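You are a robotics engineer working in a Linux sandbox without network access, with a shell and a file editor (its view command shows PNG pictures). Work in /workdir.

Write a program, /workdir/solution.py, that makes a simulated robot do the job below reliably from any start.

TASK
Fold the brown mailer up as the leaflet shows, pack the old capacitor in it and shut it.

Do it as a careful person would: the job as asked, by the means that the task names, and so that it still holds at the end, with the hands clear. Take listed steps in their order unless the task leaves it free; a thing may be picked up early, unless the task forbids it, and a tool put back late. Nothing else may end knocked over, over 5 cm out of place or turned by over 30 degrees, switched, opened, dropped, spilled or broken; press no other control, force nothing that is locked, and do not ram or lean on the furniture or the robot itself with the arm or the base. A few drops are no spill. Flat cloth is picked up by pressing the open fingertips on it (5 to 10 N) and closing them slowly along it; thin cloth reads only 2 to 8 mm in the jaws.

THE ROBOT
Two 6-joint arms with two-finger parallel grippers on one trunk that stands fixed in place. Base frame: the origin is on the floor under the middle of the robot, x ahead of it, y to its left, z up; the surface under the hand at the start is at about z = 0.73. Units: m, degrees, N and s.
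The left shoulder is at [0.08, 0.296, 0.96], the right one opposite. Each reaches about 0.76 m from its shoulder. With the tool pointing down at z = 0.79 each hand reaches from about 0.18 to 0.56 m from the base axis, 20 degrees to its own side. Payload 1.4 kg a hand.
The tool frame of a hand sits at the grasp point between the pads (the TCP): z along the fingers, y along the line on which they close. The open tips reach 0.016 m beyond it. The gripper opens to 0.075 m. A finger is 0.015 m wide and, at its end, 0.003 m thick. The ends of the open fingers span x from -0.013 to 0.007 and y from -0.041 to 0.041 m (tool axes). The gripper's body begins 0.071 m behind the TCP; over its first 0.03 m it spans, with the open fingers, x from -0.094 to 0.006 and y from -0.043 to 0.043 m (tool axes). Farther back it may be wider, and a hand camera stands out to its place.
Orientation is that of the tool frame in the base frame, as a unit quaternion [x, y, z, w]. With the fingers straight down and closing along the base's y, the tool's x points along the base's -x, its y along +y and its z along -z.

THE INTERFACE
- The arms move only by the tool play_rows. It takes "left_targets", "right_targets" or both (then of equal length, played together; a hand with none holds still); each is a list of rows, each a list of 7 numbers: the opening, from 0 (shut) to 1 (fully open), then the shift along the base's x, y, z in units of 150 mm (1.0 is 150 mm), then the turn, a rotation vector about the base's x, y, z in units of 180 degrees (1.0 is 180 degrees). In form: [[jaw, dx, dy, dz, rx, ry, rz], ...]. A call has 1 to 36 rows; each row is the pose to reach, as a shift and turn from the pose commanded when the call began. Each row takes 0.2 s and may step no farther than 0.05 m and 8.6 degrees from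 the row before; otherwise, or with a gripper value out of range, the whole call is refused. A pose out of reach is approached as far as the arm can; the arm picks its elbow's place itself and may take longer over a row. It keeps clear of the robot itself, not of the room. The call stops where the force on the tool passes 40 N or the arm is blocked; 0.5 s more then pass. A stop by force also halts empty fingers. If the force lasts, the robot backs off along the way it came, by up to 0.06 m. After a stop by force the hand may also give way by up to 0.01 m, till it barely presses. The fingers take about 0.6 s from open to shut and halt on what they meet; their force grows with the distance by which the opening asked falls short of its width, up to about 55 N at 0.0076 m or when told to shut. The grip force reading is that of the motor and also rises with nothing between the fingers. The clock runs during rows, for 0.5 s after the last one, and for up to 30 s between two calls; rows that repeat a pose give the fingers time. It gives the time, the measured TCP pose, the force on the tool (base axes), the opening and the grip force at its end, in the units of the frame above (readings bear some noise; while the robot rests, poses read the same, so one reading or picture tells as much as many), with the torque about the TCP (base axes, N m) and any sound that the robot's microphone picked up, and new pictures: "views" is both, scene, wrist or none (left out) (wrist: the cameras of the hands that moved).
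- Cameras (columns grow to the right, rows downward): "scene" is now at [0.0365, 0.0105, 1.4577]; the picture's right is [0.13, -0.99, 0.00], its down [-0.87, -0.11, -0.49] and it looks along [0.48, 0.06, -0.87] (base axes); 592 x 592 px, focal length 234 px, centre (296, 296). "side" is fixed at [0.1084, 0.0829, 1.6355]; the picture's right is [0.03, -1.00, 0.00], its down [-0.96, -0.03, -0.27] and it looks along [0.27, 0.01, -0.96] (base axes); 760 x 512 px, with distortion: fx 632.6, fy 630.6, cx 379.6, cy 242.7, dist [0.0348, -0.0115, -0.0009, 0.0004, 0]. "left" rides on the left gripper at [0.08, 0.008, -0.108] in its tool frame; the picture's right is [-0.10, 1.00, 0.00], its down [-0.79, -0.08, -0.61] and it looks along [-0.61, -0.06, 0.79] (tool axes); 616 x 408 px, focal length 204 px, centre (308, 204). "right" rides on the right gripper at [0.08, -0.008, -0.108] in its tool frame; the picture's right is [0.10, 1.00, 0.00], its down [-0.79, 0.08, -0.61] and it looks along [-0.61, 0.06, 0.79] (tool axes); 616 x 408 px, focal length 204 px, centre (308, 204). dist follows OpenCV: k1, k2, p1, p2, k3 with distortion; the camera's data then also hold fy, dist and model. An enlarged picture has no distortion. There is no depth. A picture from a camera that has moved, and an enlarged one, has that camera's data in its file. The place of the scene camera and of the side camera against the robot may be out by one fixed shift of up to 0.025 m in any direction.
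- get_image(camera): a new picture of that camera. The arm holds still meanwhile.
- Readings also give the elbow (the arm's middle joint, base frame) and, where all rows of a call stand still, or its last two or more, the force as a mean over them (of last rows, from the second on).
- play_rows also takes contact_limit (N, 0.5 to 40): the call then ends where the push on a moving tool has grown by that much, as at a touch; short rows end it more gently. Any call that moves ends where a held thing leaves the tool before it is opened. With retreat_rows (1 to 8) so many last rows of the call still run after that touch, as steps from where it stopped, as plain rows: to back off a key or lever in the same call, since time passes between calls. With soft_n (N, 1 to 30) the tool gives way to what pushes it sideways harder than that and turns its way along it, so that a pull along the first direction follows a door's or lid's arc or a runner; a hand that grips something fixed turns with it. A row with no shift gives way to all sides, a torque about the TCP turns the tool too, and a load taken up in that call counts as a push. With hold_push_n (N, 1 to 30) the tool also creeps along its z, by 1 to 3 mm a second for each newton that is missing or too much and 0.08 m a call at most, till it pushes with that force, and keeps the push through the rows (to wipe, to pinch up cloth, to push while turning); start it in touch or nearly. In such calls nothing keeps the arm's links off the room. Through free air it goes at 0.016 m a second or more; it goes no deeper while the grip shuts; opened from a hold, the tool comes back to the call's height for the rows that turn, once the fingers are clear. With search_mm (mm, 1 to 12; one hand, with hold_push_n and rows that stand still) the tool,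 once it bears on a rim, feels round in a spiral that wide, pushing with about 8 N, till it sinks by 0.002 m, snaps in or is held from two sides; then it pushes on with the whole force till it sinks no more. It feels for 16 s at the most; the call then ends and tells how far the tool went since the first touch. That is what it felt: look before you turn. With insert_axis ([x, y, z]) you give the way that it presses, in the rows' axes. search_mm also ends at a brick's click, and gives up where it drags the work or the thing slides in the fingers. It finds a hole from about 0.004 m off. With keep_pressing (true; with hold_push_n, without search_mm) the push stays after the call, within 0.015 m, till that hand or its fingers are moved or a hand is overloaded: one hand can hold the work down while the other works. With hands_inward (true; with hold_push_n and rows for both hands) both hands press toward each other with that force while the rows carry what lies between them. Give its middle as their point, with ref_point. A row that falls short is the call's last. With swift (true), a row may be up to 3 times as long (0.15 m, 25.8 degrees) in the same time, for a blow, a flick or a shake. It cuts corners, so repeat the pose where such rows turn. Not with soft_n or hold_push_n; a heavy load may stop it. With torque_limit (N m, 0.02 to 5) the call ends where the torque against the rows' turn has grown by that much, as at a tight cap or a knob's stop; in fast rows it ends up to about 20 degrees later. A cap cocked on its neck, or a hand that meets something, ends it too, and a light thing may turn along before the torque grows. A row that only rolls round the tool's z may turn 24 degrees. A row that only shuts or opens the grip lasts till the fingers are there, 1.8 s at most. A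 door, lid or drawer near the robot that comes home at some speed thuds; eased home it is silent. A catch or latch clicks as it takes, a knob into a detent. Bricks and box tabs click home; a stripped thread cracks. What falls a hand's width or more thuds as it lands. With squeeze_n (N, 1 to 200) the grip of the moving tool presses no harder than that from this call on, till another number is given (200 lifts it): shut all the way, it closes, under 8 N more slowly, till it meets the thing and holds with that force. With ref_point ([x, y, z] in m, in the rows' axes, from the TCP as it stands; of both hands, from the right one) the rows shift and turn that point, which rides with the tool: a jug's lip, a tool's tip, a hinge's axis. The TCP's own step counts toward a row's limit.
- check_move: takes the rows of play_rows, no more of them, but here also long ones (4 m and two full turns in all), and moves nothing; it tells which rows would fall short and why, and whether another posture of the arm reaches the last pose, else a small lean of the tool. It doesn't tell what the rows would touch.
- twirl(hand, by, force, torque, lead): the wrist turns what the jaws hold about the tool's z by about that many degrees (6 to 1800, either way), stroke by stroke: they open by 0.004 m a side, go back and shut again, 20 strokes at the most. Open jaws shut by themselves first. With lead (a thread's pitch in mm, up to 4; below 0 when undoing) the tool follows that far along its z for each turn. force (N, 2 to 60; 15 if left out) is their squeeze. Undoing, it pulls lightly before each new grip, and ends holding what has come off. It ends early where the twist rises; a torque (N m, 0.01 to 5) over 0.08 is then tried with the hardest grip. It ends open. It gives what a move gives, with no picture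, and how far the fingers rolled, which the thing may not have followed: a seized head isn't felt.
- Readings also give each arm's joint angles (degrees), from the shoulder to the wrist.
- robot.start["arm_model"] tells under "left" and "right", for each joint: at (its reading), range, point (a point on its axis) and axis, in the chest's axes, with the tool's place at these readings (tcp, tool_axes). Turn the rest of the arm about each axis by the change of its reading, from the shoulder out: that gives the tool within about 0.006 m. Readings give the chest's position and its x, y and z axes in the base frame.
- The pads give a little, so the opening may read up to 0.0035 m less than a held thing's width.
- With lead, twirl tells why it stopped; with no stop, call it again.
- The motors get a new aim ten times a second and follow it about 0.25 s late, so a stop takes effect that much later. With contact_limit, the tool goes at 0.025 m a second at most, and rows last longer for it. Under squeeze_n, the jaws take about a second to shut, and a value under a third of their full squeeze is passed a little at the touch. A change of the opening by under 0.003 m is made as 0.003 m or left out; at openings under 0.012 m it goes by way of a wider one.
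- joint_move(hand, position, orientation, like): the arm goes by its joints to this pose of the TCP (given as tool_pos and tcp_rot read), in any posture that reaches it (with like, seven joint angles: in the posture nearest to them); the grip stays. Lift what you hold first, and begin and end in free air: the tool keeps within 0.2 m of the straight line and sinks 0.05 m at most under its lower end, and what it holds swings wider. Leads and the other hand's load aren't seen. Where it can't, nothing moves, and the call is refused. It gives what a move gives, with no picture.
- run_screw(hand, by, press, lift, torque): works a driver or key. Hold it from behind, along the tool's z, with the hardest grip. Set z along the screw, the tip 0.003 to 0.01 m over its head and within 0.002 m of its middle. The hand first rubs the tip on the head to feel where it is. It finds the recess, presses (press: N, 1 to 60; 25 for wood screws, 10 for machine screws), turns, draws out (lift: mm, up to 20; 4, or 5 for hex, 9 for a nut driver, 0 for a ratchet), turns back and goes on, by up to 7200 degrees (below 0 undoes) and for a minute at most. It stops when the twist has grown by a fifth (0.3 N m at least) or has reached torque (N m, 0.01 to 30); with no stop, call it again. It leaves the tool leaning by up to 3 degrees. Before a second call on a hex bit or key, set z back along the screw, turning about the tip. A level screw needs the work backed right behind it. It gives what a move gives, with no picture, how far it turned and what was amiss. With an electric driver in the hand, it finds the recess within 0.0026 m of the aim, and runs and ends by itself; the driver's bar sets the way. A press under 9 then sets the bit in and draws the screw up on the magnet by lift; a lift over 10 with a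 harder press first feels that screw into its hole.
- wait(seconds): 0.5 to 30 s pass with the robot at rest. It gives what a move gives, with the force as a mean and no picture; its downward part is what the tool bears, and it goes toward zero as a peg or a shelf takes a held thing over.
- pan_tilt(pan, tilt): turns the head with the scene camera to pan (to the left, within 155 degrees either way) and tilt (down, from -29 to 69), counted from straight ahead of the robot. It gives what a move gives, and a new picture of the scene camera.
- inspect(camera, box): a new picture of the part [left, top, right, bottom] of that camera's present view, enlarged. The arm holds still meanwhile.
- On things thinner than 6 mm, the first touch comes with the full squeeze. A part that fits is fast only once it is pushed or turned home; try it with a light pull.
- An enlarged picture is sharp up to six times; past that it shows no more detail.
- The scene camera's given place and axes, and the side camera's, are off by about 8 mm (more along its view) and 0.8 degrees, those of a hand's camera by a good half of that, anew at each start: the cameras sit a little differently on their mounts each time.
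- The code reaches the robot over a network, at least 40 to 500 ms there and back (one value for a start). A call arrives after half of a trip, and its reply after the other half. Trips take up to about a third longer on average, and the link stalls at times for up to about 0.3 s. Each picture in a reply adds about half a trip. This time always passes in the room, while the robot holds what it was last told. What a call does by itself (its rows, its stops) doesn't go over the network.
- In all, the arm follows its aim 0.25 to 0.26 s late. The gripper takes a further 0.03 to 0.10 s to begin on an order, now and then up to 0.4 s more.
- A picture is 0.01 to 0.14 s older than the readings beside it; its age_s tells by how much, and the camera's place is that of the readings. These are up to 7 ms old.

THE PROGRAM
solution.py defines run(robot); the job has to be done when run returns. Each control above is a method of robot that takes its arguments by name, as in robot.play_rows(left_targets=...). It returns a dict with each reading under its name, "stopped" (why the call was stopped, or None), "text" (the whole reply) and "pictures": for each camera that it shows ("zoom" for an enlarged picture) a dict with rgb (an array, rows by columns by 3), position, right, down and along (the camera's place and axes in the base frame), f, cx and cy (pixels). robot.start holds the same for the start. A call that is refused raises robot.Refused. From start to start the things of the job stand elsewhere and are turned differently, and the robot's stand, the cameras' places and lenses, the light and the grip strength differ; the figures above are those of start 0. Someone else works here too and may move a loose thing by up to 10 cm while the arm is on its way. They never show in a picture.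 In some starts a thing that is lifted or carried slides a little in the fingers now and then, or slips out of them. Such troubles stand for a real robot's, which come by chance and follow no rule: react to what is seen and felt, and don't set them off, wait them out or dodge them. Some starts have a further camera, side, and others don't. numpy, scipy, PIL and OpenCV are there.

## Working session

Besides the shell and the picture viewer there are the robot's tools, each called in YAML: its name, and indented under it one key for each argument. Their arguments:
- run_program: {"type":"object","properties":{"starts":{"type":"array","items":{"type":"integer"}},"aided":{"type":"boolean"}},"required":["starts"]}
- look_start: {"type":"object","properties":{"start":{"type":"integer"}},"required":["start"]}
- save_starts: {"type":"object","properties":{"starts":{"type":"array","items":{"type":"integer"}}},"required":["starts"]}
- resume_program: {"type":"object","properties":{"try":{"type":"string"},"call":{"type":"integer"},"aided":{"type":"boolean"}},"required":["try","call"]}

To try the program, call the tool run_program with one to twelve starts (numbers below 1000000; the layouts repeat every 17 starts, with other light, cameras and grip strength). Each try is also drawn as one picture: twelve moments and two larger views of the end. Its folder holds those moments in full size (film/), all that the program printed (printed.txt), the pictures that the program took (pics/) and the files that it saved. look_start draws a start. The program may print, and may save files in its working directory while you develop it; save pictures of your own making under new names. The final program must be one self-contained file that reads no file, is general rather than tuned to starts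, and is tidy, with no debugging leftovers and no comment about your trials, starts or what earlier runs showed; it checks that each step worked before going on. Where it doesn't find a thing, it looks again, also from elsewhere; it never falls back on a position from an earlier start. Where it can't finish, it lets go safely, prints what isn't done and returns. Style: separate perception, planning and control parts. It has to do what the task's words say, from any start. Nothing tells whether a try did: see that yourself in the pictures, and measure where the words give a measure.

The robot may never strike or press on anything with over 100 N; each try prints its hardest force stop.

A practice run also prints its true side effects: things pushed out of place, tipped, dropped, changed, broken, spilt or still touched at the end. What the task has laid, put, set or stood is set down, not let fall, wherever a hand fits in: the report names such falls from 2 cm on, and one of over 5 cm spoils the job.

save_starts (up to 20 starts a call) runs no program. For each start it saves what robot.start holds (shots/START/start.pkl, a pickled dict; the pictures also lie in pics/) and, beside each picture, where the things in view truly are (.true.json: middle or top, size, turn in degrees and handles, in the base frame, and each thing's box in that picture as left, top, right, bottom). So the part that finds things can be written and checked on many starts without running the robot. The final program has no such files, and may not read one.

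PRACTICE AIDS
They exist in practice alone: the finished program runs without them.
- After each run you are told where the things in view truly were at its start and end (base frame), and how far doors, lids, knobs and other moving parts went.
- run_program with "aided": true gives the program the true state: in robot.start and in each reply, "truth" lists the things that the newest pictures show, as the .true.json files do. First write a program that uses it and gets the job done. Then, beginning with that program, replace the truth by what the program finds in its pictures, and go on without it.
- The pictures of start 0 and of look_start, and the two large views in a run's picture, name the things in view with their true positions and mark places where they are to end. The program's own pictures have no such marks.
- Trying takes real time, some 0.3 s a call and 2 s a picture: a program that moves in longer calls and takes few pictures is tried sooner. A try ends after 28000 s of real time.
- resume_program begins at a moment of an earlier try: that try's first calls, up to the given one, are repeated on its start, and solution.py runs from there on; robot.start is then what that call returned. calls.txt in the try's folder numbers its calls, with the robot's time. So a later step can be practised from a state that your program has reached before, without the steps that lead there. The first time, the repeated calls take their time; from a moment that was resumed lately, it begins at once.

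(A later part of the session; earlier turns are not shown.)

```bash
cd /workdir && cat dev/see.py dev/survey.py dev/plan.py
```

```text
def lookup(image, uv, outside=np.nan):
    flat = uv.reshape(-1, uv.shape[-2], 2).astype('f4')
    return cv2.remap(image, flat, None, cv2.INTER_LINEAR, borderMode=cv2.BORDER_CONSTANT, borderValue=(outside,) * 4).reshape(uv.shape[:-1] + image.shape[2:])
class View:
    """a picture and the place of its camera; `brown` is bright on card and about zero on all that is grey, white or black"""
    def __init__(s, pic, pos, axes):
        s.pos = pos; s.axes = axes; s.f = pic['f']; s.centre = vec(pic['cx'], pic['cy']) - .5
        s.rgb = cv2.GaussianBlur(pic['rgb'].astype('f4'), (0, 0), .7); small = cv2.resize(s.rgb, None, fx=.125, fy=.125, interpolation=cv2.INTER_AREA).reshape(-1, 3)
        small = small[small[:, 1] > .6 * np.median(small[:, 1])]; s.cast = np.percentile(small[:, 0] / (small[:, 2] + 1), 15)
        s.brown = (s.rgb[..., 0] - s.cast * s.rgb[..., 2]) / np.percentile(small[:, 0], 60)
    def project(s, P):
        d = (P - s.pos) @ s.axes; return d[..., :2] / np.maximum(d[..., 2:], 1) * s.f + s.centre
    def scale(s, P): return s.f / np.maximum((P - s.pos) @ s.axes[:, 2], 1)
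    def move(s, x, about):
        Q = expm(x[3:]); s.pos = about + Q @ (s.pos - about) + x[:3]; s.axes = Q @ s.axes
    def flow(s, P, n):
        """how fast a point's image moves along n as the point moves along each axis"""
        d = (P - s.pos) @ s.axes; z = np.maximum(d[..., 2:], 1)
        return np.concatenate([n, -(n * d[..., :2]).sum(-1, keepdims=True) / z], -1) @ s.axes.T * s.f / z
def rim_samples(outline, step):
    """points along an anticlockwise outline, with their tangents"""
    A = np.array(outline, float); P = []; T = []
    for a, b in zip(A, np.roll(A, -1, 0)):
        L = norm(b - a); n = int(round(L / step))
        if L > 5: P += [a + (b - a) * (1 + (L - 2) * (k + .5) / n) / L for k in range(n)]; T += [(b - a) / L] * n
    return np.c_[P, np.zeros(len(P))], np.c_[T, np.zeros(len(P))]
def blank_map():
    """which panel lies where on the flat blank, in squares of 0.5 mm"""
    labels = np.full((1200, 1200), -1, 'i2')
    for i, panel in enumerate(PANELS.values()): cv2.fillPoly(labels, [np.round((np.array(panel[3]) + 300) * 16 - 4).astype('i4')], i, shift=3)
    return labels
BLANK = blank_map()
def panel_at(P):
    i = np.clip((P[..., :2] + 300) * 2, 0, 1199).astype(int); return BLANK[i[..., 1], i[..., 0]]
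SLOTS = [[(sx * 87.2 + a, sy * 28.3 + b) for a, b in ((-2.3, -11.2), (-2.3, 11.2), (2.3, 11.2), (2.3, -11.2))] for sx in (1, -1) for sy in (1, -1)]
def blank_rim():
    P, T = [np.vstack(v) for v in zip(*[rim_samples(outline, 4) for outline in [v[3] for v in PANELS.values()] + SLOTS])]; N = cross(T, UP)
    free = (panel_at(P + 3 * N) < 0) & (panel_at(P + 6 * N) < 0) | (np.arange(len(P)) >= len(P) - 48)
    return P[free] + 3 * UP, T[free], N[free]
RIM = blank_rim()
def peak(g):
    """place and height of each row's maximum"""
    k = np.clip(g.argmax(1), 1, g.shape[1] - 2); i = np.arange(len(g)); a, m, c = g[i, k - 1], g[i, k], g[i, k + 1]
    return k + np.clip((a - c) / np.minimum(a - 2 * m + c, -1e-6) / 2, -.5, .5), np.where(m >= np.maximum(a, c), m, 0)
def across_edge(view, P, T, N):
    """image points of edge samples and the outward normals there"""
    uv = view.project(P); t = view.project(P + T) - uv; n = t[..., ::-1] * (1, -1) / np.maximum(np.linalg.norm(t, axis=-1, keepdims=True), 1e-6)
    return uv, n * np.sign((n * (view.project(P + N) - uv)).sum(-1, keepdims=True))
def place_camera(view, frame, reaches=(45, 45, 30, 20, 12, 8, 5, 3, 3)):
    """move a view's camera till the rim of the flat blank matches; gives the share of the rim that does"""
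    P, T, N = frame.out(RIM[0]), RIM[1] @ frame.R.T, RIM[2] @ frame.R.T
    for reach in reaches:
        uv, n = across_edge(view, P, T, N); way = np.arange(-reach - 1.5, reach + 1.6, .5); b = lookup(view.brown, uv[:, None] + way[:, None] * n[:, None])
        k, height = peak(np.nan_to_num(b[:, :-6] - b[:, 6:]) * np.exp(-(way[3:-3] / reach) ** 2 / 2)); off = k / 2 - reach
        seen = (height > .08) & (lookup(view.rgb[..., 0], (uv + (off[:, None] + 7) * n)[None])[0] > 45)
        g = -view.flow(P, n); J = np.c_[g, cross(P - view.pos, g)]; x = np.zeros(6); prior = (reach / 5 / vec(15, 15, 15, .08, .08, .08)) ** 2
        for spread in (3, 2, 1.5, 1, 1, 1):
            w = seen / (1 + ((off - J @ x) / (spread * max(.5, reach / 8))) ** 2) ** 2; x = np.linalg.solve(J.T * w @ J + np.diag(prior), J.T * w @ off)
        view.move(x, view.pos)
    return (seen & (abs(off - J @ x) < 1.2)).mean()
class Grid:
    """level cells over the table"""
    def __init__(s, low, high, cell):
        s.low = vec(*low); s.cell = cell; s.x, s.y = np.meshgrid(*[np.arange(a, b, cell) for a, b in zip(low, high)], indexing='ij')
    def seen(s, view, image, z=TABLE): return lookup(image, view.project(np.stack([s.x, s.y, z + 0 * s.x], -1)), 0)
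    def read(s, image, P):
        i = np.clip(np.round((P[..., :2] - s.low) / s.cell).astype(int), 0, np.array(image.shape) - 1); return image[i[..., 0], i[..., 1]]
    def size(s, mm): n = int(mm / s.cell) | 1; return np.ones((n, n), 'u1')
AREA = Grid((100, -650), (1000, 800), 4)
def find_blank(view):
    """rough place of the flat blank, and how well it matches (0 to 1)"""
    brown = AREA.seen(view, view.brown); card = np.clip(brown / np.percentile(brown, 98) * 2 - .4, 0, 1).astype('f4'); patch = Grid((-300, -300), (301, 301), AREA.cell); best = (-1,)
    card = cv2.copyMakeBorder(card, *[len(patch.x) // 2] * 4, cv2.BORDER_CONSTANT)
    for yaw in range(-180, 180, 3):
        inside = (panel_at(np.stack([patch.x, patch.y, 0 * patch.x], -1) @ Rz(yaw)) >= 0).astype('f4'); ring = cv2.dilate(inside, patch.size(50)) - inside
        score = cv2.matchTemplate(card, inside / inside.sum() - ring / ring.sum(), cv2.TM_CCORR); i = np.unravel_index(score.argmax(), score.shape)
        best = max(best, (float(score[i]), AREA.x[i], AREA.y[i], yaw))
    return Frame(vec(*best[1:3], TABLE), best[3]), best[0]
def whiteness(view): return np.minimum(view.rgb[..., 0] / view.cast, view.rgb[..., 2])
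def find_can(view, z=TABLE, near=None, reach=140):
    """the capacitor's can, by its bright top"""
    grid = Grid((130, -520), (700, 450), 2) if near is None else Grid(near[:2] - reach, near[:2] + reach, 2)
    white = grid.seen(view, whiteness(view), z + 31); ground = cv2.medianBlur(white.astype('u1'), 71).astype('f4'); best = (2.5, None)
    for share in (1.25, 1.45, 1.8, 2.4):
        mask = cv2.morphologyEx(((white > share * ground) & (white > 40)).astype('u1'), cv2.MORPH_CLOSE, grid.size(7)); mask = cv2.morphologyEx(mask, cv2.MORPH_OPEN, grid.size(7))
        for outline in cv2.findContours(mask, cv2.RETR_EXTERNAL, cv2.CHAIN_APPROX_NONE)[0]:
            (j, i), size, turn = cv2.minAreaRect(outline); fill = cv2.contourArea(outline) / max(size[0] * size[1], 1); width, length = (np.sort(size) + 1) * grid.cell
            misfit = np.hypot(np.hypot((length - 83) / 7, (width - 45) / 5), (1 - fill) / .15)
            if misfit < best[0]: best = misfit, Frame(vec(*(grid.low + vec(i, j) * grid.cell), z), wrap(90 * (size[0] > size[1]) - turn))
    return best[1]
class Room:
    """the table's near and right edges, and what stands at the back of it"""
    def __init__(s, near=200., right=-280., taken=AREA.x > 590):
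        s.near = near; s.right = right; s.free = cv2.distanceTransform((~(taken | (AREA.y < right - 140))).astype('u1'), cv2.DIST_L2, 5) * AREA.cell
    def gap(s, P): return AREA.read(s.free, P)
    def on_table(s, P): return np.minimum(P[..., 0] - s.near, P[..., 1] - s.right)
def survey_room(view, blank, can):
    colour = np.log(AREA.seen(view, view.rgb) + 10); cells = np.stack([AREA.x, AREA.y, 0 * AREA.x], -1)
    loose = (cv2.dilate((panel_at(blank.into(cells)) >= 0).astype('u1'), AREA.size(22)) > 0) | (np.linalg.norm(cells[..., :2] - can.t[:2], axis=-1) < 90)
    steps = [abs(np.roll(colour, 1, axis) - np.roll(colour, -1, axis)).max(-1) for axis in (0, 1)]
    def edge(axis, lines, before, least, unseen):
        step = np.ma.median(np.ma.array(steps[axis], mask=loose | ~lines), 1 - axis).filled(0); places = (AREA.x[:, 0], AREA.y[0])[axis]
        return places[(step > least) & (places < before)].max(initial=unseen) - AREA.cell
    near = edge(0, abs(AREA.y - 50) < 280, blank.t[0] - 30, .12, 190); right = edge(1, abs(AREA.x - near - 200) < 170, -150, .06, -450)
    rough = ((np.hypot(*steps) > .16) & (AREA.x > near + 330) & (AREA.y > right + 25) & ~loose).astype('u1')
    _, blob, stats, _ = cv2.connectedComponentsWithStats(cv2.morphologyEx(rough, cv2.MORPH_CLOSE, AREA.size(30)))
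    return Room(near, right, np.maximum.accumulate((blob > 0) & (stats[blob, cv2.CC_STAT_AREA] > 60), 0))
def loaded(reach, keys, frame):
    """joint margin and arm balls for keys, with the command's lead under the key's force"""
    p, R = poses(keys, frame); q, m, C = reach.solve(p, R)
    F = np.array([ZERO if k.F is None else k.F for k in keys]) @ frame.R.T
    if F.any():
        J = reach.jacobian(q, p, R, frame.out(np.array([k.p for k in keys]))); lead = (J * F[:, None]).sum(2) / 1000 * (1 / Arm.KP + Arm.FLEX)
        qc = q + np.degrees(lead); m = np.minimum(m, np.minimum(qc - reach.lim[:, 0], reach.lim[:, 1] - qc).min(1) + 1)
        m = np.min([m, (215 - np.linalg.norm((J * lead[..., None]).sum(1), axis=1)) / 4, (25 - np.degrees(abs(lead)).max(1)) * 2,
                    (q[:, 2] - np.degrees(reach.bend) - 25 - np.linalg.norm(F, axis=1)) / 2], 0)
    return q, m, C
CAN = np.array([(x, y, z) for x in np.linspace(-56, 56, 9) for y, z in ((-26, 8), (-24, 28), (0, 32), (24, 28), (26, 8))])
def clutter(B):
    """points on the capacitor, while it lies about"""
    return B.can.out(CAN) if B.can else np.zeros((0, 3))
def rate(B, h, keys, frame, cloud=None, tip=-100, things=None):
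    """least margin along the keys (degrees, or mm scaled alike)"""
    q, m, C = loaded(B.A[h].reach, keys, frame); table, body = room_gap(B.room, C); least = min(m.min(), table.min(), (body.min() - 30) / 2)
    if least < -5: return least
    p, R = poses(keys, frame); w = np.array([k.w for k in keys])[:, None]
    if things is not None and len(things): least = min(least, hand_gap((things - p[:, None]) @ R, w).min() - 6)
    if cloud is None: return least
    cloud = frame.out(cloud); arm = np.linalg.norm(C[:, -6:, None] - cloud[::4], axis=-1).min(2) - RADII[-6:]
    return min(least, hand_gap((cloud - p[:, None]) @ R, w, tip).min() * 1.5, arm.min() / 2)
def free_key(p, R, w): return Key(p, R, w, ZERO, (0, 0, 0), ZERO)
SIDES = {'left': 1, 'right': -1}
ASIDE = {'left': free_key(vec(250, 450, 1000), DOWN, 14.), 'right': free_key(vec(260, -320, 1030), DOWN @ Rz(25), 14.)}
def joint_line(K, way, step):
    """joint positions along a list of corners, at most about `step` degrees apart"""
    Q = [way[0]]
    for a, b in zip(way, way[1:]):
        (p0, R0), (p1, R1) = K.fk(a), K.fk(b)
        n = int(max(np.degrees(abs(b - a)).max(), norm(p1 - p0) / 6, np.degrees(norm(logm(R1 @ R0.T)))) / step) + 1
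        Q += [a + (b - a) * t for t in np.arange(1, n + 1) / n]
    return np.array(Q)
def arm_balls(a):
    p, R = a.K.fk(a.goal); return a.reach.solve(p[None], R[None])[2]
def clearances(B, h, Q, w, cloud):
    p, R = B.A[h].K.fk_many(Q); _, m, C = B.A[h].reach.solve(p, R); table, body = room_gap(B.room, C)
    return np.min([table, body - 22, 2 * m + 20, p[:, 2] - 16 - w / 2 * abs(R[:, 2, 1]) - TABLE, arms_gap(C, arm_balls(B.A[HANDS[h == 'left']])) - 12,
            hand_gap((cloud - p[:, None]) @ R, w).min(1), (np.linalg.norm(C[:, -6:, None] - cloud[::5], axis=-1).min(2) - RADII[-6:]).min(1)], 0)
def route(B, h, key):
    """rows that take a hand through free air to a key given in the base frame"""
    a = B.A[h]; cloud = np.vstack([B.f.out(box_cloud(B.angles))[::2], clutter(B)]); w = max(a.key.w, key.w)
    def joints(p, R):
        q, m, _ = a.reach.solve(p[None], R[None]); return [np.radians(q[0])] if m[0] > -4 else None
    def detours(p, R): return [[]] + [q for d in (60, 130) for v in (UP, -R[:, 2], a.inward(p)) if (q := joints(p + d * v, R))]
    end = joints(key.tcp(), key.R); need(end, f'the {h} hand cannot reach {key.p.round()}'); end = [a.K.ik(key.tcp(), key.R, end[0], clip=False)[0]]
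    ways = [[a.goal] + u + m + v + end for u in detours(*a.K.fk(a.goal)) for v in detours(key.tcp(), key.R) for m in ([], joints(vec(330, 260 * SIDES[h], 970), DOWN))]
    ways.sort(key=lambda way: abs(np.diff(way, axis=0)).max(1).sum() + .05 * len(way)); best = None
    for way in ways:
        Q = joint_line(a.K, way, 4); g = clearances(B, h, Q, w, cloud); n = np.arange(len(Q))
        lack = (np.minimum(25, np.minimum(g[0] + 3 * n, g[-1] + 3 * n[::-1])) - g).max()
        if best is None or lack < best[0] - 1: best = lack, way
        if lack < 2: break
    if best[0] > 10: debug('  tight route', h, round(best[0]))
    p, R = a.K.fk_many(joint_line(a.K, best[1], 7)[1:])
    return [Key(free_key(u, V, key.w).point(key.at), V, key.w, ZERO, key.at, ZERO) for u, V in zip(p, R)]
def move(B, h, key):
    """take a hand through free air to a key given in the base frame"""
    a = B.A[h]
    if a.adrift: B.jm(h, a.key.tcp(), a.key.R)
    if norm(a.key.tcp() - key.tcp()) + 100 * norm(a.key.R - key.R) + abs(a.key.w - key.w) > 1: B.send({h: a.commands(route(B, h, key))})
def travel(B, h, key): move(B, h, B.f.key(key))
def behind_hand(eye, P, w):
    """whether the hand hides points (tool frame) from its camera at eye"""
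    d = P - eye; t = (6 - eye[0]) / np.minimum(d[..., 0], -1e-6); y, z = abs(eye[1] + t * d[..., 1]), eye[2] + t * d[..., 2]
    return (z < 21) & (y < w / 2 + 6 + .5 * (21 - z)) & (t < 1)
def vantages(B, h, low, high, sights):
    """hand poses between two corners (y counted to the hand's own side), with the share of the sights that its camera sees"""
    a = B.A[h]; rng = np.random.default_rng(0); n = 8000; p = rng.uniform(low, high, (n, 3)) * (1, SIDES[h], 1)
    R = (Rotation.from_rotvec(rng.uniform(-.9, .9, (n, 3)) * (1, 1, 0)) * Rotation.from_rotvec(rng.uniform(0, 2 * np.pi, (n, 1)) * UP)).as_matrix() @ DOWN
    q, m, C = a.reach.solve(p, R); table, body = room_gap(B.room, C); eyes = p + R @ a.eye - sights.mean(0)
    ok = (m > 10) & (table > 70) & (body > 45) & (eyes[:, 2] > .42 * np.linalg.norm(eyes, axis=1)); p, R, q, C = p[ok], R[ok], q[ok], C[ok]
    P = (sights - p[:, None]) @ R; d = (P - a.eye) @ a.eye_axes
    return p, R, q, C, ((abs(d[..., 0]) < 1.3 * d[..., 2]) & (abs(d[..., 1]) < .88 * d[..., 2]) & ~behind_hand(a.eye, P, 14)).mean(1)
def calibration_poses(B, h, count):
    """poses round the work area, as unlike as can be, from which the hand's camera sees the blank"""
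    p, R, q, C, seen = vantages(B, h, (260, -60, 860), (500, 300, 1000), B.f.out(box_cloud({})[::12]))
    seen[arms_gap(C, arm_balls(B.A[HANDS[h == 'left']])) < 60] = 0; good = np.flatnonzero(seen >= min(.85, np.sort(seen)[-80])); chosen = [good[np.argmax(seen[good])]]
    def apart(i, j): return np.linalg.norm((q[i][:, None] - q[j]) * (1, 1.5, 1, .7, .7, .4), axis=-1)
    while len(chosen) < count: chosen.append(good[apart(good, chosen).min(1).argmax()])
    def length(order): return abs(np.diff(q[list(order)], axis=0)).max(1).sum()
    return [free_key(p[i], R[i], 14.) for i in min(permutations(chosen), key=length)]
def lookout(B, h):
    """where a hand waits: beside the mailer, with its camera on it"""
    walls = B.angles['back'] > 45; made = B.lookouts.get(h)
    if made is None or norm(made[0] - B.f.t) > 50 or made[1] != walls:
        y = max(230, B.f.t[1] * SIDES[h] + 230); ring = np.array([(cosd(t), sind(t), 0) for t in range(0, 360, 15)])
        sights = B.f.t + np.vstack([ring * 60, ring * 170, ring * 120 + (50, 0, 190)] if walls else [ring * 120, ring * 190 + 50 * UP, ring * 250])
        p, R, q, C, seen = vantages(B, h, (260, y, 960), (400, y + 70, 1030), sights)
        i = np.argmax(seen - abs(q[:, 5]) / 3000 - abs((p + R @ B.A[h].eye)[:, 0] - 320) / 2000); B.lookouts[h] = B.f.t, walls, free_key(p[i], R[i], 14.)
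    return B.lookouts[h][2]
def home(B, *hands):
    for h in hands or HANDS: move(B, h, lookout(B, h))
def make_way(B, h, keys):
    """get the other hand out of the way of keys given in the base frame"""
    o = HANDS[h == 'left']; mine = B.A[h].reach.solve(*poses(keys, Frame()))[2]; waiting = B.A[o].reach.solve(*poses([lookout(B, o)], Frame()))[2]
    move(B, o, lookout(B, o) if arms_gap(mine, waiting).min() > 45 else ASIDE[o])
```

```bash
cd /workdir && cat dev/crease.py dev/slide.py dev/can.py dev/push.py
```

```text
def jaw_for(theta, lean, d, L):
    """opening at which the outer finger holds the flap at theta"""
    a = theta - lean
    if a <= 90: return L * cosd(a) + 1.5 * sind(a) + d * cosd(lean) - 3 * sind(lean)
    return (d * sind(theta) - 1) / sind(a)
def sprung(theta): return max(0., .6 * (theta - 11))
class Flap:
    def __init__(s, creases, spots, head, L, press, squeeze): s.creases = creases; s.spots = [vec(*p, 0) for p in spots]; s.head = head; s.n = Rz(head) @ X; s.L = L; s.P = press; s.C = squeeze
    def angle(s, angles): return sum(angles[c] for c in s.creases)
FRONT = Flap(['front'], [(-45, -54), (45, -54)], 90, 51.2, 26, 19)
TUCK = Flap(['tuck'], [(-25, 209.8), (25, 209.8)], -90, 45.2, 25, 19)
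INNER = {s: Flap([('top', s), ('inner', s)], [(s * 148, 0)], 90 + 90 * s, 53, 20, 12) for s in (1, -1)}
STEEP = 37
class Straddle:
    """the open jaws over a flap: the inner finger pins the blank, the outer one stands beyond the flap's edge"""
    TOP = 40; askew = 0.
    def __init__(s, flap, h, e, beta, flip, th0, most=54):
        s.flap = flap; s.h = h; s.e = e; s.beta = beta; s.flip = flip; s.th0 = th0
        R = s.R(0); s.at = (0 if beta == 0 else 6 if R[2, 0] < 0 else -7, np.sign(R[:, 1] @ flap.n), 16)
        s.d = min(OPEN - flap.L * cosd(th0) - 4.5, most); s.p = e + s.d * flap.n + 3 * UP
        s.P = flap.P if th0 < STEEP else min(flap.P, 22); s.side = .4 if th0 < STEEP else .2
    def R(s, lean): return grip(s.flap.head, lean + s.askew, s.beta, s.flip)
    def carried(s, lean): return lean + np.degrees(np.arcsin(min(1, sind(s.th0) + s.d * sind(lean) / s.flap.L)))
    def key(s, lean, theta=None, bite=0, w=None, up=0, F=1):
        return Key(s.p + up * UP, s.R(lean), w or min(OPEN, jaw_for(theta, lean, s.d, s.flap.L)), F * s.P * (s.flap.n * s.side * (F >= 1) - UP), s.at, bite=bite)
    def pinch(s, w=0., up=0., F=4): return Key(s.e + (3 + up) * UP, s.R(0), w, -F * UP, (s.at[0], 0, 16), ZERO)
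    def outline(s, hard=False): return [s.key(0, w=OPEN, up=80, F=0), s.key(-3, w=OPEN), s.key(s.TOP / 2, s.carried(s.TOP / 2)), s.key(s.TOP, s.carried(s.TOP), F=1.35 if hard else 1)]
    def landing(s): return [s.key(0, w=OPEN, up=80, F=0), s.key(0, w=OPEN, F=.5)]
    def feet(s): return np.array([s.p, s.p - (OPEN + 3) * s.flap.n])
    def lean(s, B): return -np.degrees(np.arcsin(B.axes(s.h)[2, 1] * s.at[1]))
    def land(s, B, lean, F):
        travel(B, s.h, s.key(lean, w=OPEN, up=80, F=0))
        B.go(s.h, *[s.key(lean, w=OPEN, up=u, F=0) for u in (s.flap.L * sind(s.th0) + 20, 6, 2, -2)], s.key(lean, w=OPEN, F=.1), s.key(lean, w=OPEN, F=F), step=10)
    def stroke(s, B, goal=0):
        first = s.th0 < 15; f = s.flap; h = s.h
        s.land(B, -5 if first else 0, .99)
        if first: say(s, B, 'land'); s.askew = np.clip(s.lean(B) + 2.3, -2.5, 3)
        if s.th0 < STEEP:
            def held(l):
                k = s.key(l, s.carried(max(l, 0)), 14)
                if first: k.bite = k.w - f.L + 3
                return k
            C = f.C if first else f.C * .7; l0 = -3 if first else 0
            B.go(h, *[held(l0)] * 4, squeeze_n=C); say(s, B, 'shut')
            B.go(h, *[held(l) for l in (l0 / 3, 2, 6, 10)]); say(s, B, 10)
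            B.go(h, *[held(l) for l in (14, 18, 22, 26)], squeeze_n=f.C * .65); say(s, B, 26)
            t = s.carried(s.TOP); B.go(h, *[held(l) for l in np.linspace(30, s.TOP, 4)], squeeze_n=max(6, f.C * .37)); say(s, B, f'top {t:.0f}')
            back = [held(l) for l in np.linspace(s.TOP, s.TOP * .45, 6)]
        else:
            t = s.th0 + 50
            B.go(h, *[s.key(l, s.th0 + 50 * l / s.TOP) for l in np.linspace(0, s.TOP, 10)], squeeze_n=35); say(s, B, f'top {t:.0f} w {B.A[h].key.w:.1f}')
            t = max(t, min(goal, 145)); B.go(h, s.key(s.TOP, t), s.key(s.TOP, t), step=2); say(s, B, f'to {t} w {B.A[h].key.w:.1f}')
            if goal > 150:
                for u in (155, 165, 172): B.go(h, *[s.key(s.TOP, u, F=1.35)] * 2, step=2); say(s, B, f'to {u} w {B.A[h].key.w:.1f}')
                t = 161
            back = [s.key(s.TOP, 135), s.key(s.TOP * .6, w=OPEN)] if t > 140 else [s.key(s.TOP * .6, w=OPEN)]
        B.go(h, *back, s.key(s.TOP * .3, w=OPEN), s.key(0, w=OPEN, F=0), step=3, turn=4); B.go(h, s.key(0, w=OPEN, up=80, F=0))
        return sprung(t)
    def grab(s, B):
        s.land(B, 0, .5); B.go(s.h, s.pinch(F=10), s.pinch(), step=3, squeeze_n=25); say(s, B, 'grab')
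def straddles(flap, th0, most=54):
    return [Straddle(flap, h, e, beta, flip, th0, most) for h in HANDS for e in flap.spots for beta in range(-40, 41, 10) for flip in (1, -1)]
def standing(angles, flap):
    """points of the raised panels other than the flap"""
    up = [n for n, (R, t) in placements(angles).items() if R[2, 2] < .99 and n not in flap.creases and PANELS[n][0] not in flap.creases]
    return box_cloud(angles, up) if up else None
def footing(B, k, frame): return B.room.on_table(frame.out(k.feet())).min() - 5
def best_stroke(B, flap, frame, hard=False, things=None):
    cloud = standing(B.angles, flap)
    return max(((min(rate(B, k.h, k.outline(hard), frame, cloud, things=things), footing(B, k, frame), 12) - abs(k.beta) / 15, k) for k in straddles(flap, flap.angle(B.angles))), key=lambda o: o[0])
def curl(B, flap, goal=0):
    score, k = best_stroke(B, flap, B.f, goal > 150, clutter(B)); debug('stroke', flap.creases[0], f'{k.th0:.0f}->{goal}', k.h, k.e[:2], k.beta, k.flip, f'score {score:.0f}')
    need(score > -4, 'no hand reaches a flap'); make_way(B, k.h, [B.f.key(key) for key in k.outline()]); B.loose = set(flap.creases); rest = k.stroke(B, goal)
    B.angles[flap.creases[-1]] = rest - sum(B.angles[c] for c in flap.creases[:-1])
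HANDLES = (FRONT, INNER[1], INNER[-1])
def ways_between(a, b):
    """(cost, frames) for some ways to slide the mailer from frame a to b"""
    short = wrap(b.yaw - a.yaw); out = []
    for turn, back, aside, early in product((short, short - np.copysign(360, short)), (0, 45, 90, 135), (0, -70, 70), (0, 1, -1)):
        if abs(turn) > 240: continue
        u = np.linspace(0, 1, 4 * int(max(abs(turn) / 28, norm(b.t - a.t) / 90) + 1) + 1); bulge = np.sin(np.pi * u)
        frames = [Frame(a.t + (b.t - a.t) * v + vec(-back, aside, 0) * w, a.yaw + turn * (v + early * w / np.pi)) for v, w in zip(u, bulge)]
        out.append((abs(turn) / 60 + back / 60 + abs(aside) / 60 + abs(early) / 2, frames))
    return sorted(out, key=lambda o: o[0])
def outline(angles):
    P = box_cloud(angles); return P[np.unique((P[:, :2] // 14).astype(int), axis=0, return_index=True)[1]]
def leeway(B, frames, P, things):
    """least gap between the mailer's points P and all that stands about, along frames that may begin in a tight place"""
    Q = np.array([f.out(P) for f in frames]); gap = np.minimum(B.room.gap(Q), Q[..., 0] - 60).min(1)
    if len(things): gap = np.minimum(gap, np.linalg.norm(Q[:, ::2, None, :2] - things[::2, :2], axis=-1).min((1, 2)))
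    gap = np.minimum(gap, B.room.on_table(np.array([f.t for f in frames])) - 20)
    return (gap + np.maximum(0, 22 - gap[0]) * .7 ** np.arange(len(gap))).min()
def grips(B, flap): return straddles(flap, max(STEEP, flap.angle(B.angles)), 37)
def grip_margins(B, K, frames):
    """margin of each grip in each frame"""
    out = np.zeros((len(K), len(frames)))
    for h in HANDS:
        mine = [i for i, k in enumerate(K) if k.h == h]; keys = [K[i].pinch() for i in mine]; p, R = [np.concatenate(v) for v in zip(*[poses(keys, f) for f in frames])]
        _, m, C = B.A[h].reach.solve(p, R); table, body = room_gap(B.room, C)
        out[mine] = np.min([m - 4, table, (body - 30) / 2, B.room.on_table(p) + 25], 0).reshape(len(frames), -1).T
    return out
def plan_slide(B, start, goal, things):
    """(score, handle, frames of the first leg, all frames) of the best way to bring the mailer to the goal in one or two legs"""
    P = outline(B.angles); ways = [(cost + 2 * max(0, 22 - leeway(B, frames, P, things)), frames) for cost, frames in ways_between(start, goal)]; best = (-99, None, None, None)
    K = {flap: grips(B, flap) for flap in HANDLES}; clouds = {flap: standing(B.angles, flap) for flap in HANDLES}; known = {}
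    def taking(flap, frame):
        """what each grip on the flap is worth where it is taken, the flap being curled first if need be"""
        tag = flap, tuple(frame.t.round()), round(frame.yaw)
        if tag not in known:
            worth = np.array([min(rate(B, k.h, k.landing(), frame, clouds[flap], things=things), footing(B, k, frame)) for k in K[flap]]); cost = 0
            if flap.angle(B.angles) < STEEP: worth = np.minimum(worth, best_stroke(B, flap, frame, things=things)[0]); cost = 1 if flap is FRONT else 3
            known[tag] = worth, cost
        return known[tag]
    def leg(M, frames, i, j):
        out = []
        for flap in HANDLES:
            held = M[flap][:, i:j + 1].min(1)
            if held.max() > -3: worth, cost = taking(flap, frames[i]); out.append((min(np.minimum(held, worth).max(), 8) - cost, flap))
        return max(out, key=lambda o: o[0], default=(-50, None))
    for cost, frames in sorted(ways, key=lambda o: o[0])[:8]:
        M = {flap: grip_margins(B, K[flap], frames) for flap in HANDLES}; n = len(frames) - 1
        for split in (n, n // 2, n // 4, 3 * n // 4):
            if 8 - cost - 4 * (split < n) <= best[0]: continue
            score, flap = leg(M, frames, 0, split)
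            if split < n and score - 4 - cost > best[0]: score = min(score, leg(M, frames, split, n)[0]) - 4
            elif split < n: continue
            if score - cost > best[0]: best = score - cost, flap, frames[:split + 1], frames
    return best
def slide(B, flap, frames):
    """take the mailer by a curled flap and slide it along the frames"""
    K = grips(B, flap); cloud = standing(B.angles, flap); held = grip_margins(B, K, frames).min(1)
    def worth(i):
        k = K[i]; leaving = [k.pinch(60, up, 0) for up in (0, 80)]
        return min(held[i], rate(B, k.h, k.landing(), B.f, cloud, things=clutter(B)), footing(B, k, B.f), rate(B, k.h, leaving, frames[-1], cloud) + 3, 10) - abs(k.beta) / 15
    i = max(np.flatnonzero(held >= min(held.max(), -3)), key=worth); k = K[i]; h = k.h; debug('slide', flap.creases[0], h, k.e[:2], k.beta, k.flip, f'score {worth(i):.0f} to', frames[-1].t[:2].round(), round(frames[-1].yaw))
    keys = [f.key(k.pinch()) for f in frames]; make_way(B, h, keys); B.loose = set(flap.creases); k.grab(B)
    if 1 < B.A[h].opening < 9: B.send({h: B.A[h].commands(fill(B.A[h].key, keys, 20, 5))}); B.f = frames[-1]
    B.go(h, k.pinch(OPEN), k.pinch(OPEN, 0, 0), step=5); B.go(h, k.pinch(OPEN, 80, 0))
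def stations(B):
    """where the side flaps are curled, the front and back walls raised, and all the rest done"""
    room = B.room; y = max(0, room.right + 340); P = outline({})
    def settle(x, y, yaw, low):
        shifts = sorted(product(range(0, int(low - x) - 1, -15), (0, 25, -25, 50)), key=lambda d: norm(d)); frames = [Frame(vec(x + dx, y + dy, TABLE), yaw) for dx, dy in shifts]
        return max(frames, key=lambda f: min(28, room.gap(f.out(P)).min()))
    return settle(400, y, -90, max(310, room.near + 50)), settle(np.clip(room.near + 170, 390, 420), y + 50, -150, max(345, room.near + 80)), Frame(vec(420, 0, TABLE), -90)
def can_key(can, tilt, w, up=0., force=0.):
    """the jaws across the capacitor; tilt is (lean, beta, flip)"""
    R = grip(90, *tilt); low = (finger_ends(w or 52) @ R.T)[:, 2].min()
    return can.key(Key(vec(0, 0, max(20, 4 - low) + up), R, w, force * UP, (0, 0, 0), ZERO))
def finger_ends(w): return np.array([(x, side * w / 2, 16) for x in (6, -7) for side in (1, -1)])
def can_tilts(leans=(0,)): return list(product(leans, range(-40, 41, 10), (1, -1)))
def awkwardness(tilt): return abs(tilt[0]) / 3 + abs(tilt[1]) / 15
def picking(B, tilt):
    raised = box_cloud(B.angles); raised = B.f.out(raised[raised[:, 2] > 6]); keys = [can_key(B.can, tilt, 70, up, force) for up, force in ((0, 0), (60, 3))]
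    return min(rate(B, 'right', keys, Frame(), raised if len(raised) else None), 10) - awkwardness(tilt)
def pick_up(B, tilt):
    """grip the capacitor, having looked at it again from just above"""
    h = 'right'; a = B.A[h]; make_way(B, h, [can_key(B.can, tilt, OPEN, 60)]); move(B, h, can_key(B.can, tilt, OPEN, 60))
    seen = can_from_hand(B); need(seen and norm(seen.t - B.can.t) < 12, 'the capacitor is not where it was'); turn = wrap(2 * (seen.yaw - B.can.yaw)) / 2
    need(abs(turn) < 12, 'the capacitor has been turned'); B.can = can = Frame(seen.t, B.can.yaw + turn); w = OPEN if tilt[0] == 0 else 68
    reach(B, h, can_key(can, tilt, w, 25)); B.settle(h); reach(B, h, can_key(can, tilt, w), step=10); reach(B, h, can_key(can, tilt, 0), squeeze_n=30); shut_jaws(B, h, 58)
    need(44 < a.opening < 58, 'the jaws missed the capacitor'); B.can = None; return can
def reach(B, h, *keys, step=25, **kw): return B.send({h: B.A[h].commands(fill(B.A[h].key, keys, step))}, **kw)
def still_held(B): need(B.A['right'].opening > 44, 'the capacitor slipped out of the jaws')
def parking(B, swept, hands):
    """(score, tilt, place) for moving the capacitor clear of the points swept by the mailer and of the right hand's keys; no tilt if it may stay"""
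    tree = cKDTree(swept[:, :2]); p, R = poses(hands, Frame()); w = np.array([k.w for k in hands])[:, None]
    def room(can):
        P = can.out(CAN); gap = min(tree.query(P[:, :2])[0].min() - 18, B.room.gap(P).min() - 15, B.room.on_table(P).min() - 4, B.room.on_table(can.t) - 32)
        return gap if gap < -10 else min(gap, hand_gap((P - p[:, None]) @ R, w).min() - 12)
    def handy(can, tilts): return max((min(rate(B, 'right', [can_key(can, t, 70, up, 3) for up in (0, 60)], Frame()), 10) - awkwardness(t), t) for t in tilts)
    if room(B.can) > 0 and handy(B.can, can_tilts())[0] > 4: return 10, None, B.can
    places = [Frame(vec(x, y, TABLE), yaw) for x in np.arange(max(230, B.room.near + 34), 620, 15) for y in np.arange(B.room.right + 34, -120, 15) for yaw in range(0, 180, 30)]
    places = sorted(((min(room(f), 20) / 2 - norm(f.t - B.can.t) / 60 - max(0, np.hypot(f.t[0] - 60, f.t[1] + 300) - 450) / 20, f) for f in places), key=lambda o: -o[0])[:25]
    picks = sorted(((picking(B, t), t) for t in can_tilts((0, -9, 9, -17, 17))), reverse=True)[:8]; best = (-99, None, None)
    for (worth, f), (pick, tilt), half in product(places, picks, (0, 180)):
        if worth + min(pick, 6) <= best[0]: continue
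        place = Frame(f.t, f.yaw + half); score = worth + min(pick, handy(place, [(0,) + tilt[1:]])[0], 6) - abs(wrap(place.yaw - B.can.yaw)) / 100
        if score > best[0]: best = score, tilt, place
    return best
def ferry(B, keys):
    """take the held capacitor by the joints' shortest way to each key in turn"""
    a = B.A['right']; Q = [a.goal] + [np.radians(a.reach.solve(k.tcp()[None], k.R[None])[0][0]) for k in keys]; p, R = a.K.fk_many(joint_line(a.K, Q, 5)[1:])
    p[:, 2] = np.maximum(p[:, 2], min(k.tcp()[2] for k in keys + [a.key])); B.send({'right': a.commands([Key(u, V, 0., 3 * UP, (0, 0, 0), ZERO) for u, V in zip(p, R)] + keys[-1:])}); still_held(B)
def park(B, tilt, place):
    h = 'right'; debug('park', tilt, place.t[:2], place.yaw); can = pick_up(B, tilt); level = (0,) + tilt[1:]; raised = box_cloud(B.angles)[:, 2].max(); up = 18 + min(raised, 50)
    reach(B, h, can_key(can, tilt, 0, up, 3)); ferry(B, [can_key(place, level, 0, up, 3)]); B.settle(h)
    reach(B, h, can_key(place, level, 0, 6, 3), *[can_key(place, level, 0, -2, -1)] * 2, step=10); reach(B, h, *[can_key(place, level, OPEN)] * 3, can_key(place, level, OPEN, 60)); B.can = place
def pack(B):
    h = 'right'; cloud = B.f.out(box_cloud(B.angles)); lean = Rx(9)
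    def inside(turn, tilt, w, up, force=0):
        return B.f.key(Key(vec(0, -2, 27) + up * (lean @ UP), lean @ grip(turn + 90, 0, *tilt[1:]), w, force * UP, (0, 0, 0), ZERO))
    def worth(o):
        turn, tilt = o; return min(picking(B, tilt), rate(B, h, [inside(turn, tilt, 62, up) for up in (0, 70)], Frame(), cloud) - awkwardness(tilt)) - abs(wrap(B.f.yaw + turn - B.can.yaw)) / 100
    turn, tilt = max(product((0, 180), can_tilts((0, -9, 9))), key=worth); debug('pack', turn, tilt, round(worth((turn, tilt)))); need(worth((turn, tilt)) > -6, 'the capacitor is out of reach')
    can = pick_up(B, tilt); reach(B, h, can_key(can, tilt, 0, 75, 3)); near = inside(turn, tilt, 0, 70, 3); near.p = near.p + B.f.R @ vec(60, -25, 0)
    ferry(B, [near, inside(turn, tilt, 0, 65, 3)]); B.settle(h); show(B, 'over', h)
    reach(B, h, *[inside(turn, tilt, 0, up, force) for up, force in ((12, 3), (2, 2), (-1, -1))], step=10); show(B, 'down', h)
    reach(B, h, *[inside(turn, tilt, 62, 0)] * 3, inside(turn, tilt, 62, 75), step=15); B.can = Frame(B.f.t + 3 * UP, B.f.yaw)
def aim(cam, lx, ly):
    """hand pointing down, its camera toward azimuth cam, its top leaning by (lx, ly) degrees"""
    return expm(np.radians([-ly, lx, 0])) @ Rz(cam + 180) @ DOWN
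def finger_points():
    """edges of the two shut fingers, from the middle of the tip"""
    u = np.arange(0, 60, 1.5); thick = 3 + np.maximum(0.13 * u, 3.5 + 0.43 * (u - 27))
    return np.vstack([np.c_[x + 0 * u, side * thick, -u] for x in (6, -7 - 0.8 * u) for side in (1, -1)])
FINGERS = finger_points()
OUTLINES = {n: np.array(v[3], 'f4') for n, v in PANELS.items()}
def inside(name, P):
    A = OUTLINES[name]; D = np.roll(A, -1, 0) - A; px, py = P[:, :1], P[:, 1:2]
    crossing = (A[:, 1] > py) != (A[:, 1] + D[:, 1] > py)
    return (crossing & (px < A[:, 0] + (py - A[:, 1]) * D[:, 0] / np.where(D[:, 1] == 0, 1, D[:, 1]))).sum(1) % 2 == 1
def touch(angles, name, spot, R, force=0., gap=0., face=1):
    """key at which the shut fingers touch the outside (face -1: the inside) of a panel, their tip over a spot of the flat blank"""
    Q, t = placements(angles)[name]; P = FINGERS @ (Q.T @ R).T + vec(*spot, 0)
    depth = (face * P[inside(name, P), 2]).max(initial=0) + 1.5 + gap
    return Key(t + Q @ vec(*spot, -face * depth), R, 0., face * force * Q[:, 2], TIP, ZERO)
def blend(knots, t, s=1):
    """aim() between knots (t, cam, lx, ly); s = -1 mirrors it"""
    K = np.array(knots, float); cam, lx, ly = [np.interp(t, K[:, 0], K[:, i]) for i in (1, 2, 3)]
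    return aim(90 + s * (cam - 90), s * lx, ly)
def lifted(key, by, along=None):
    """the key without force, drawn back along the fingers or another way"""
    return Key(key.p + by * (-key.R[:, 2] if along is None else along), key.R, key.w, ZERO, key.at, ZERO)
def press_key(spot, R, force):
    """shut fingers pressing on a level spot"""
    return Key(vec(*spot) - UP * (FINGERS @ R.T)[:, 2].min(), R, 0., -force * UP, TIP, ZERO)
```

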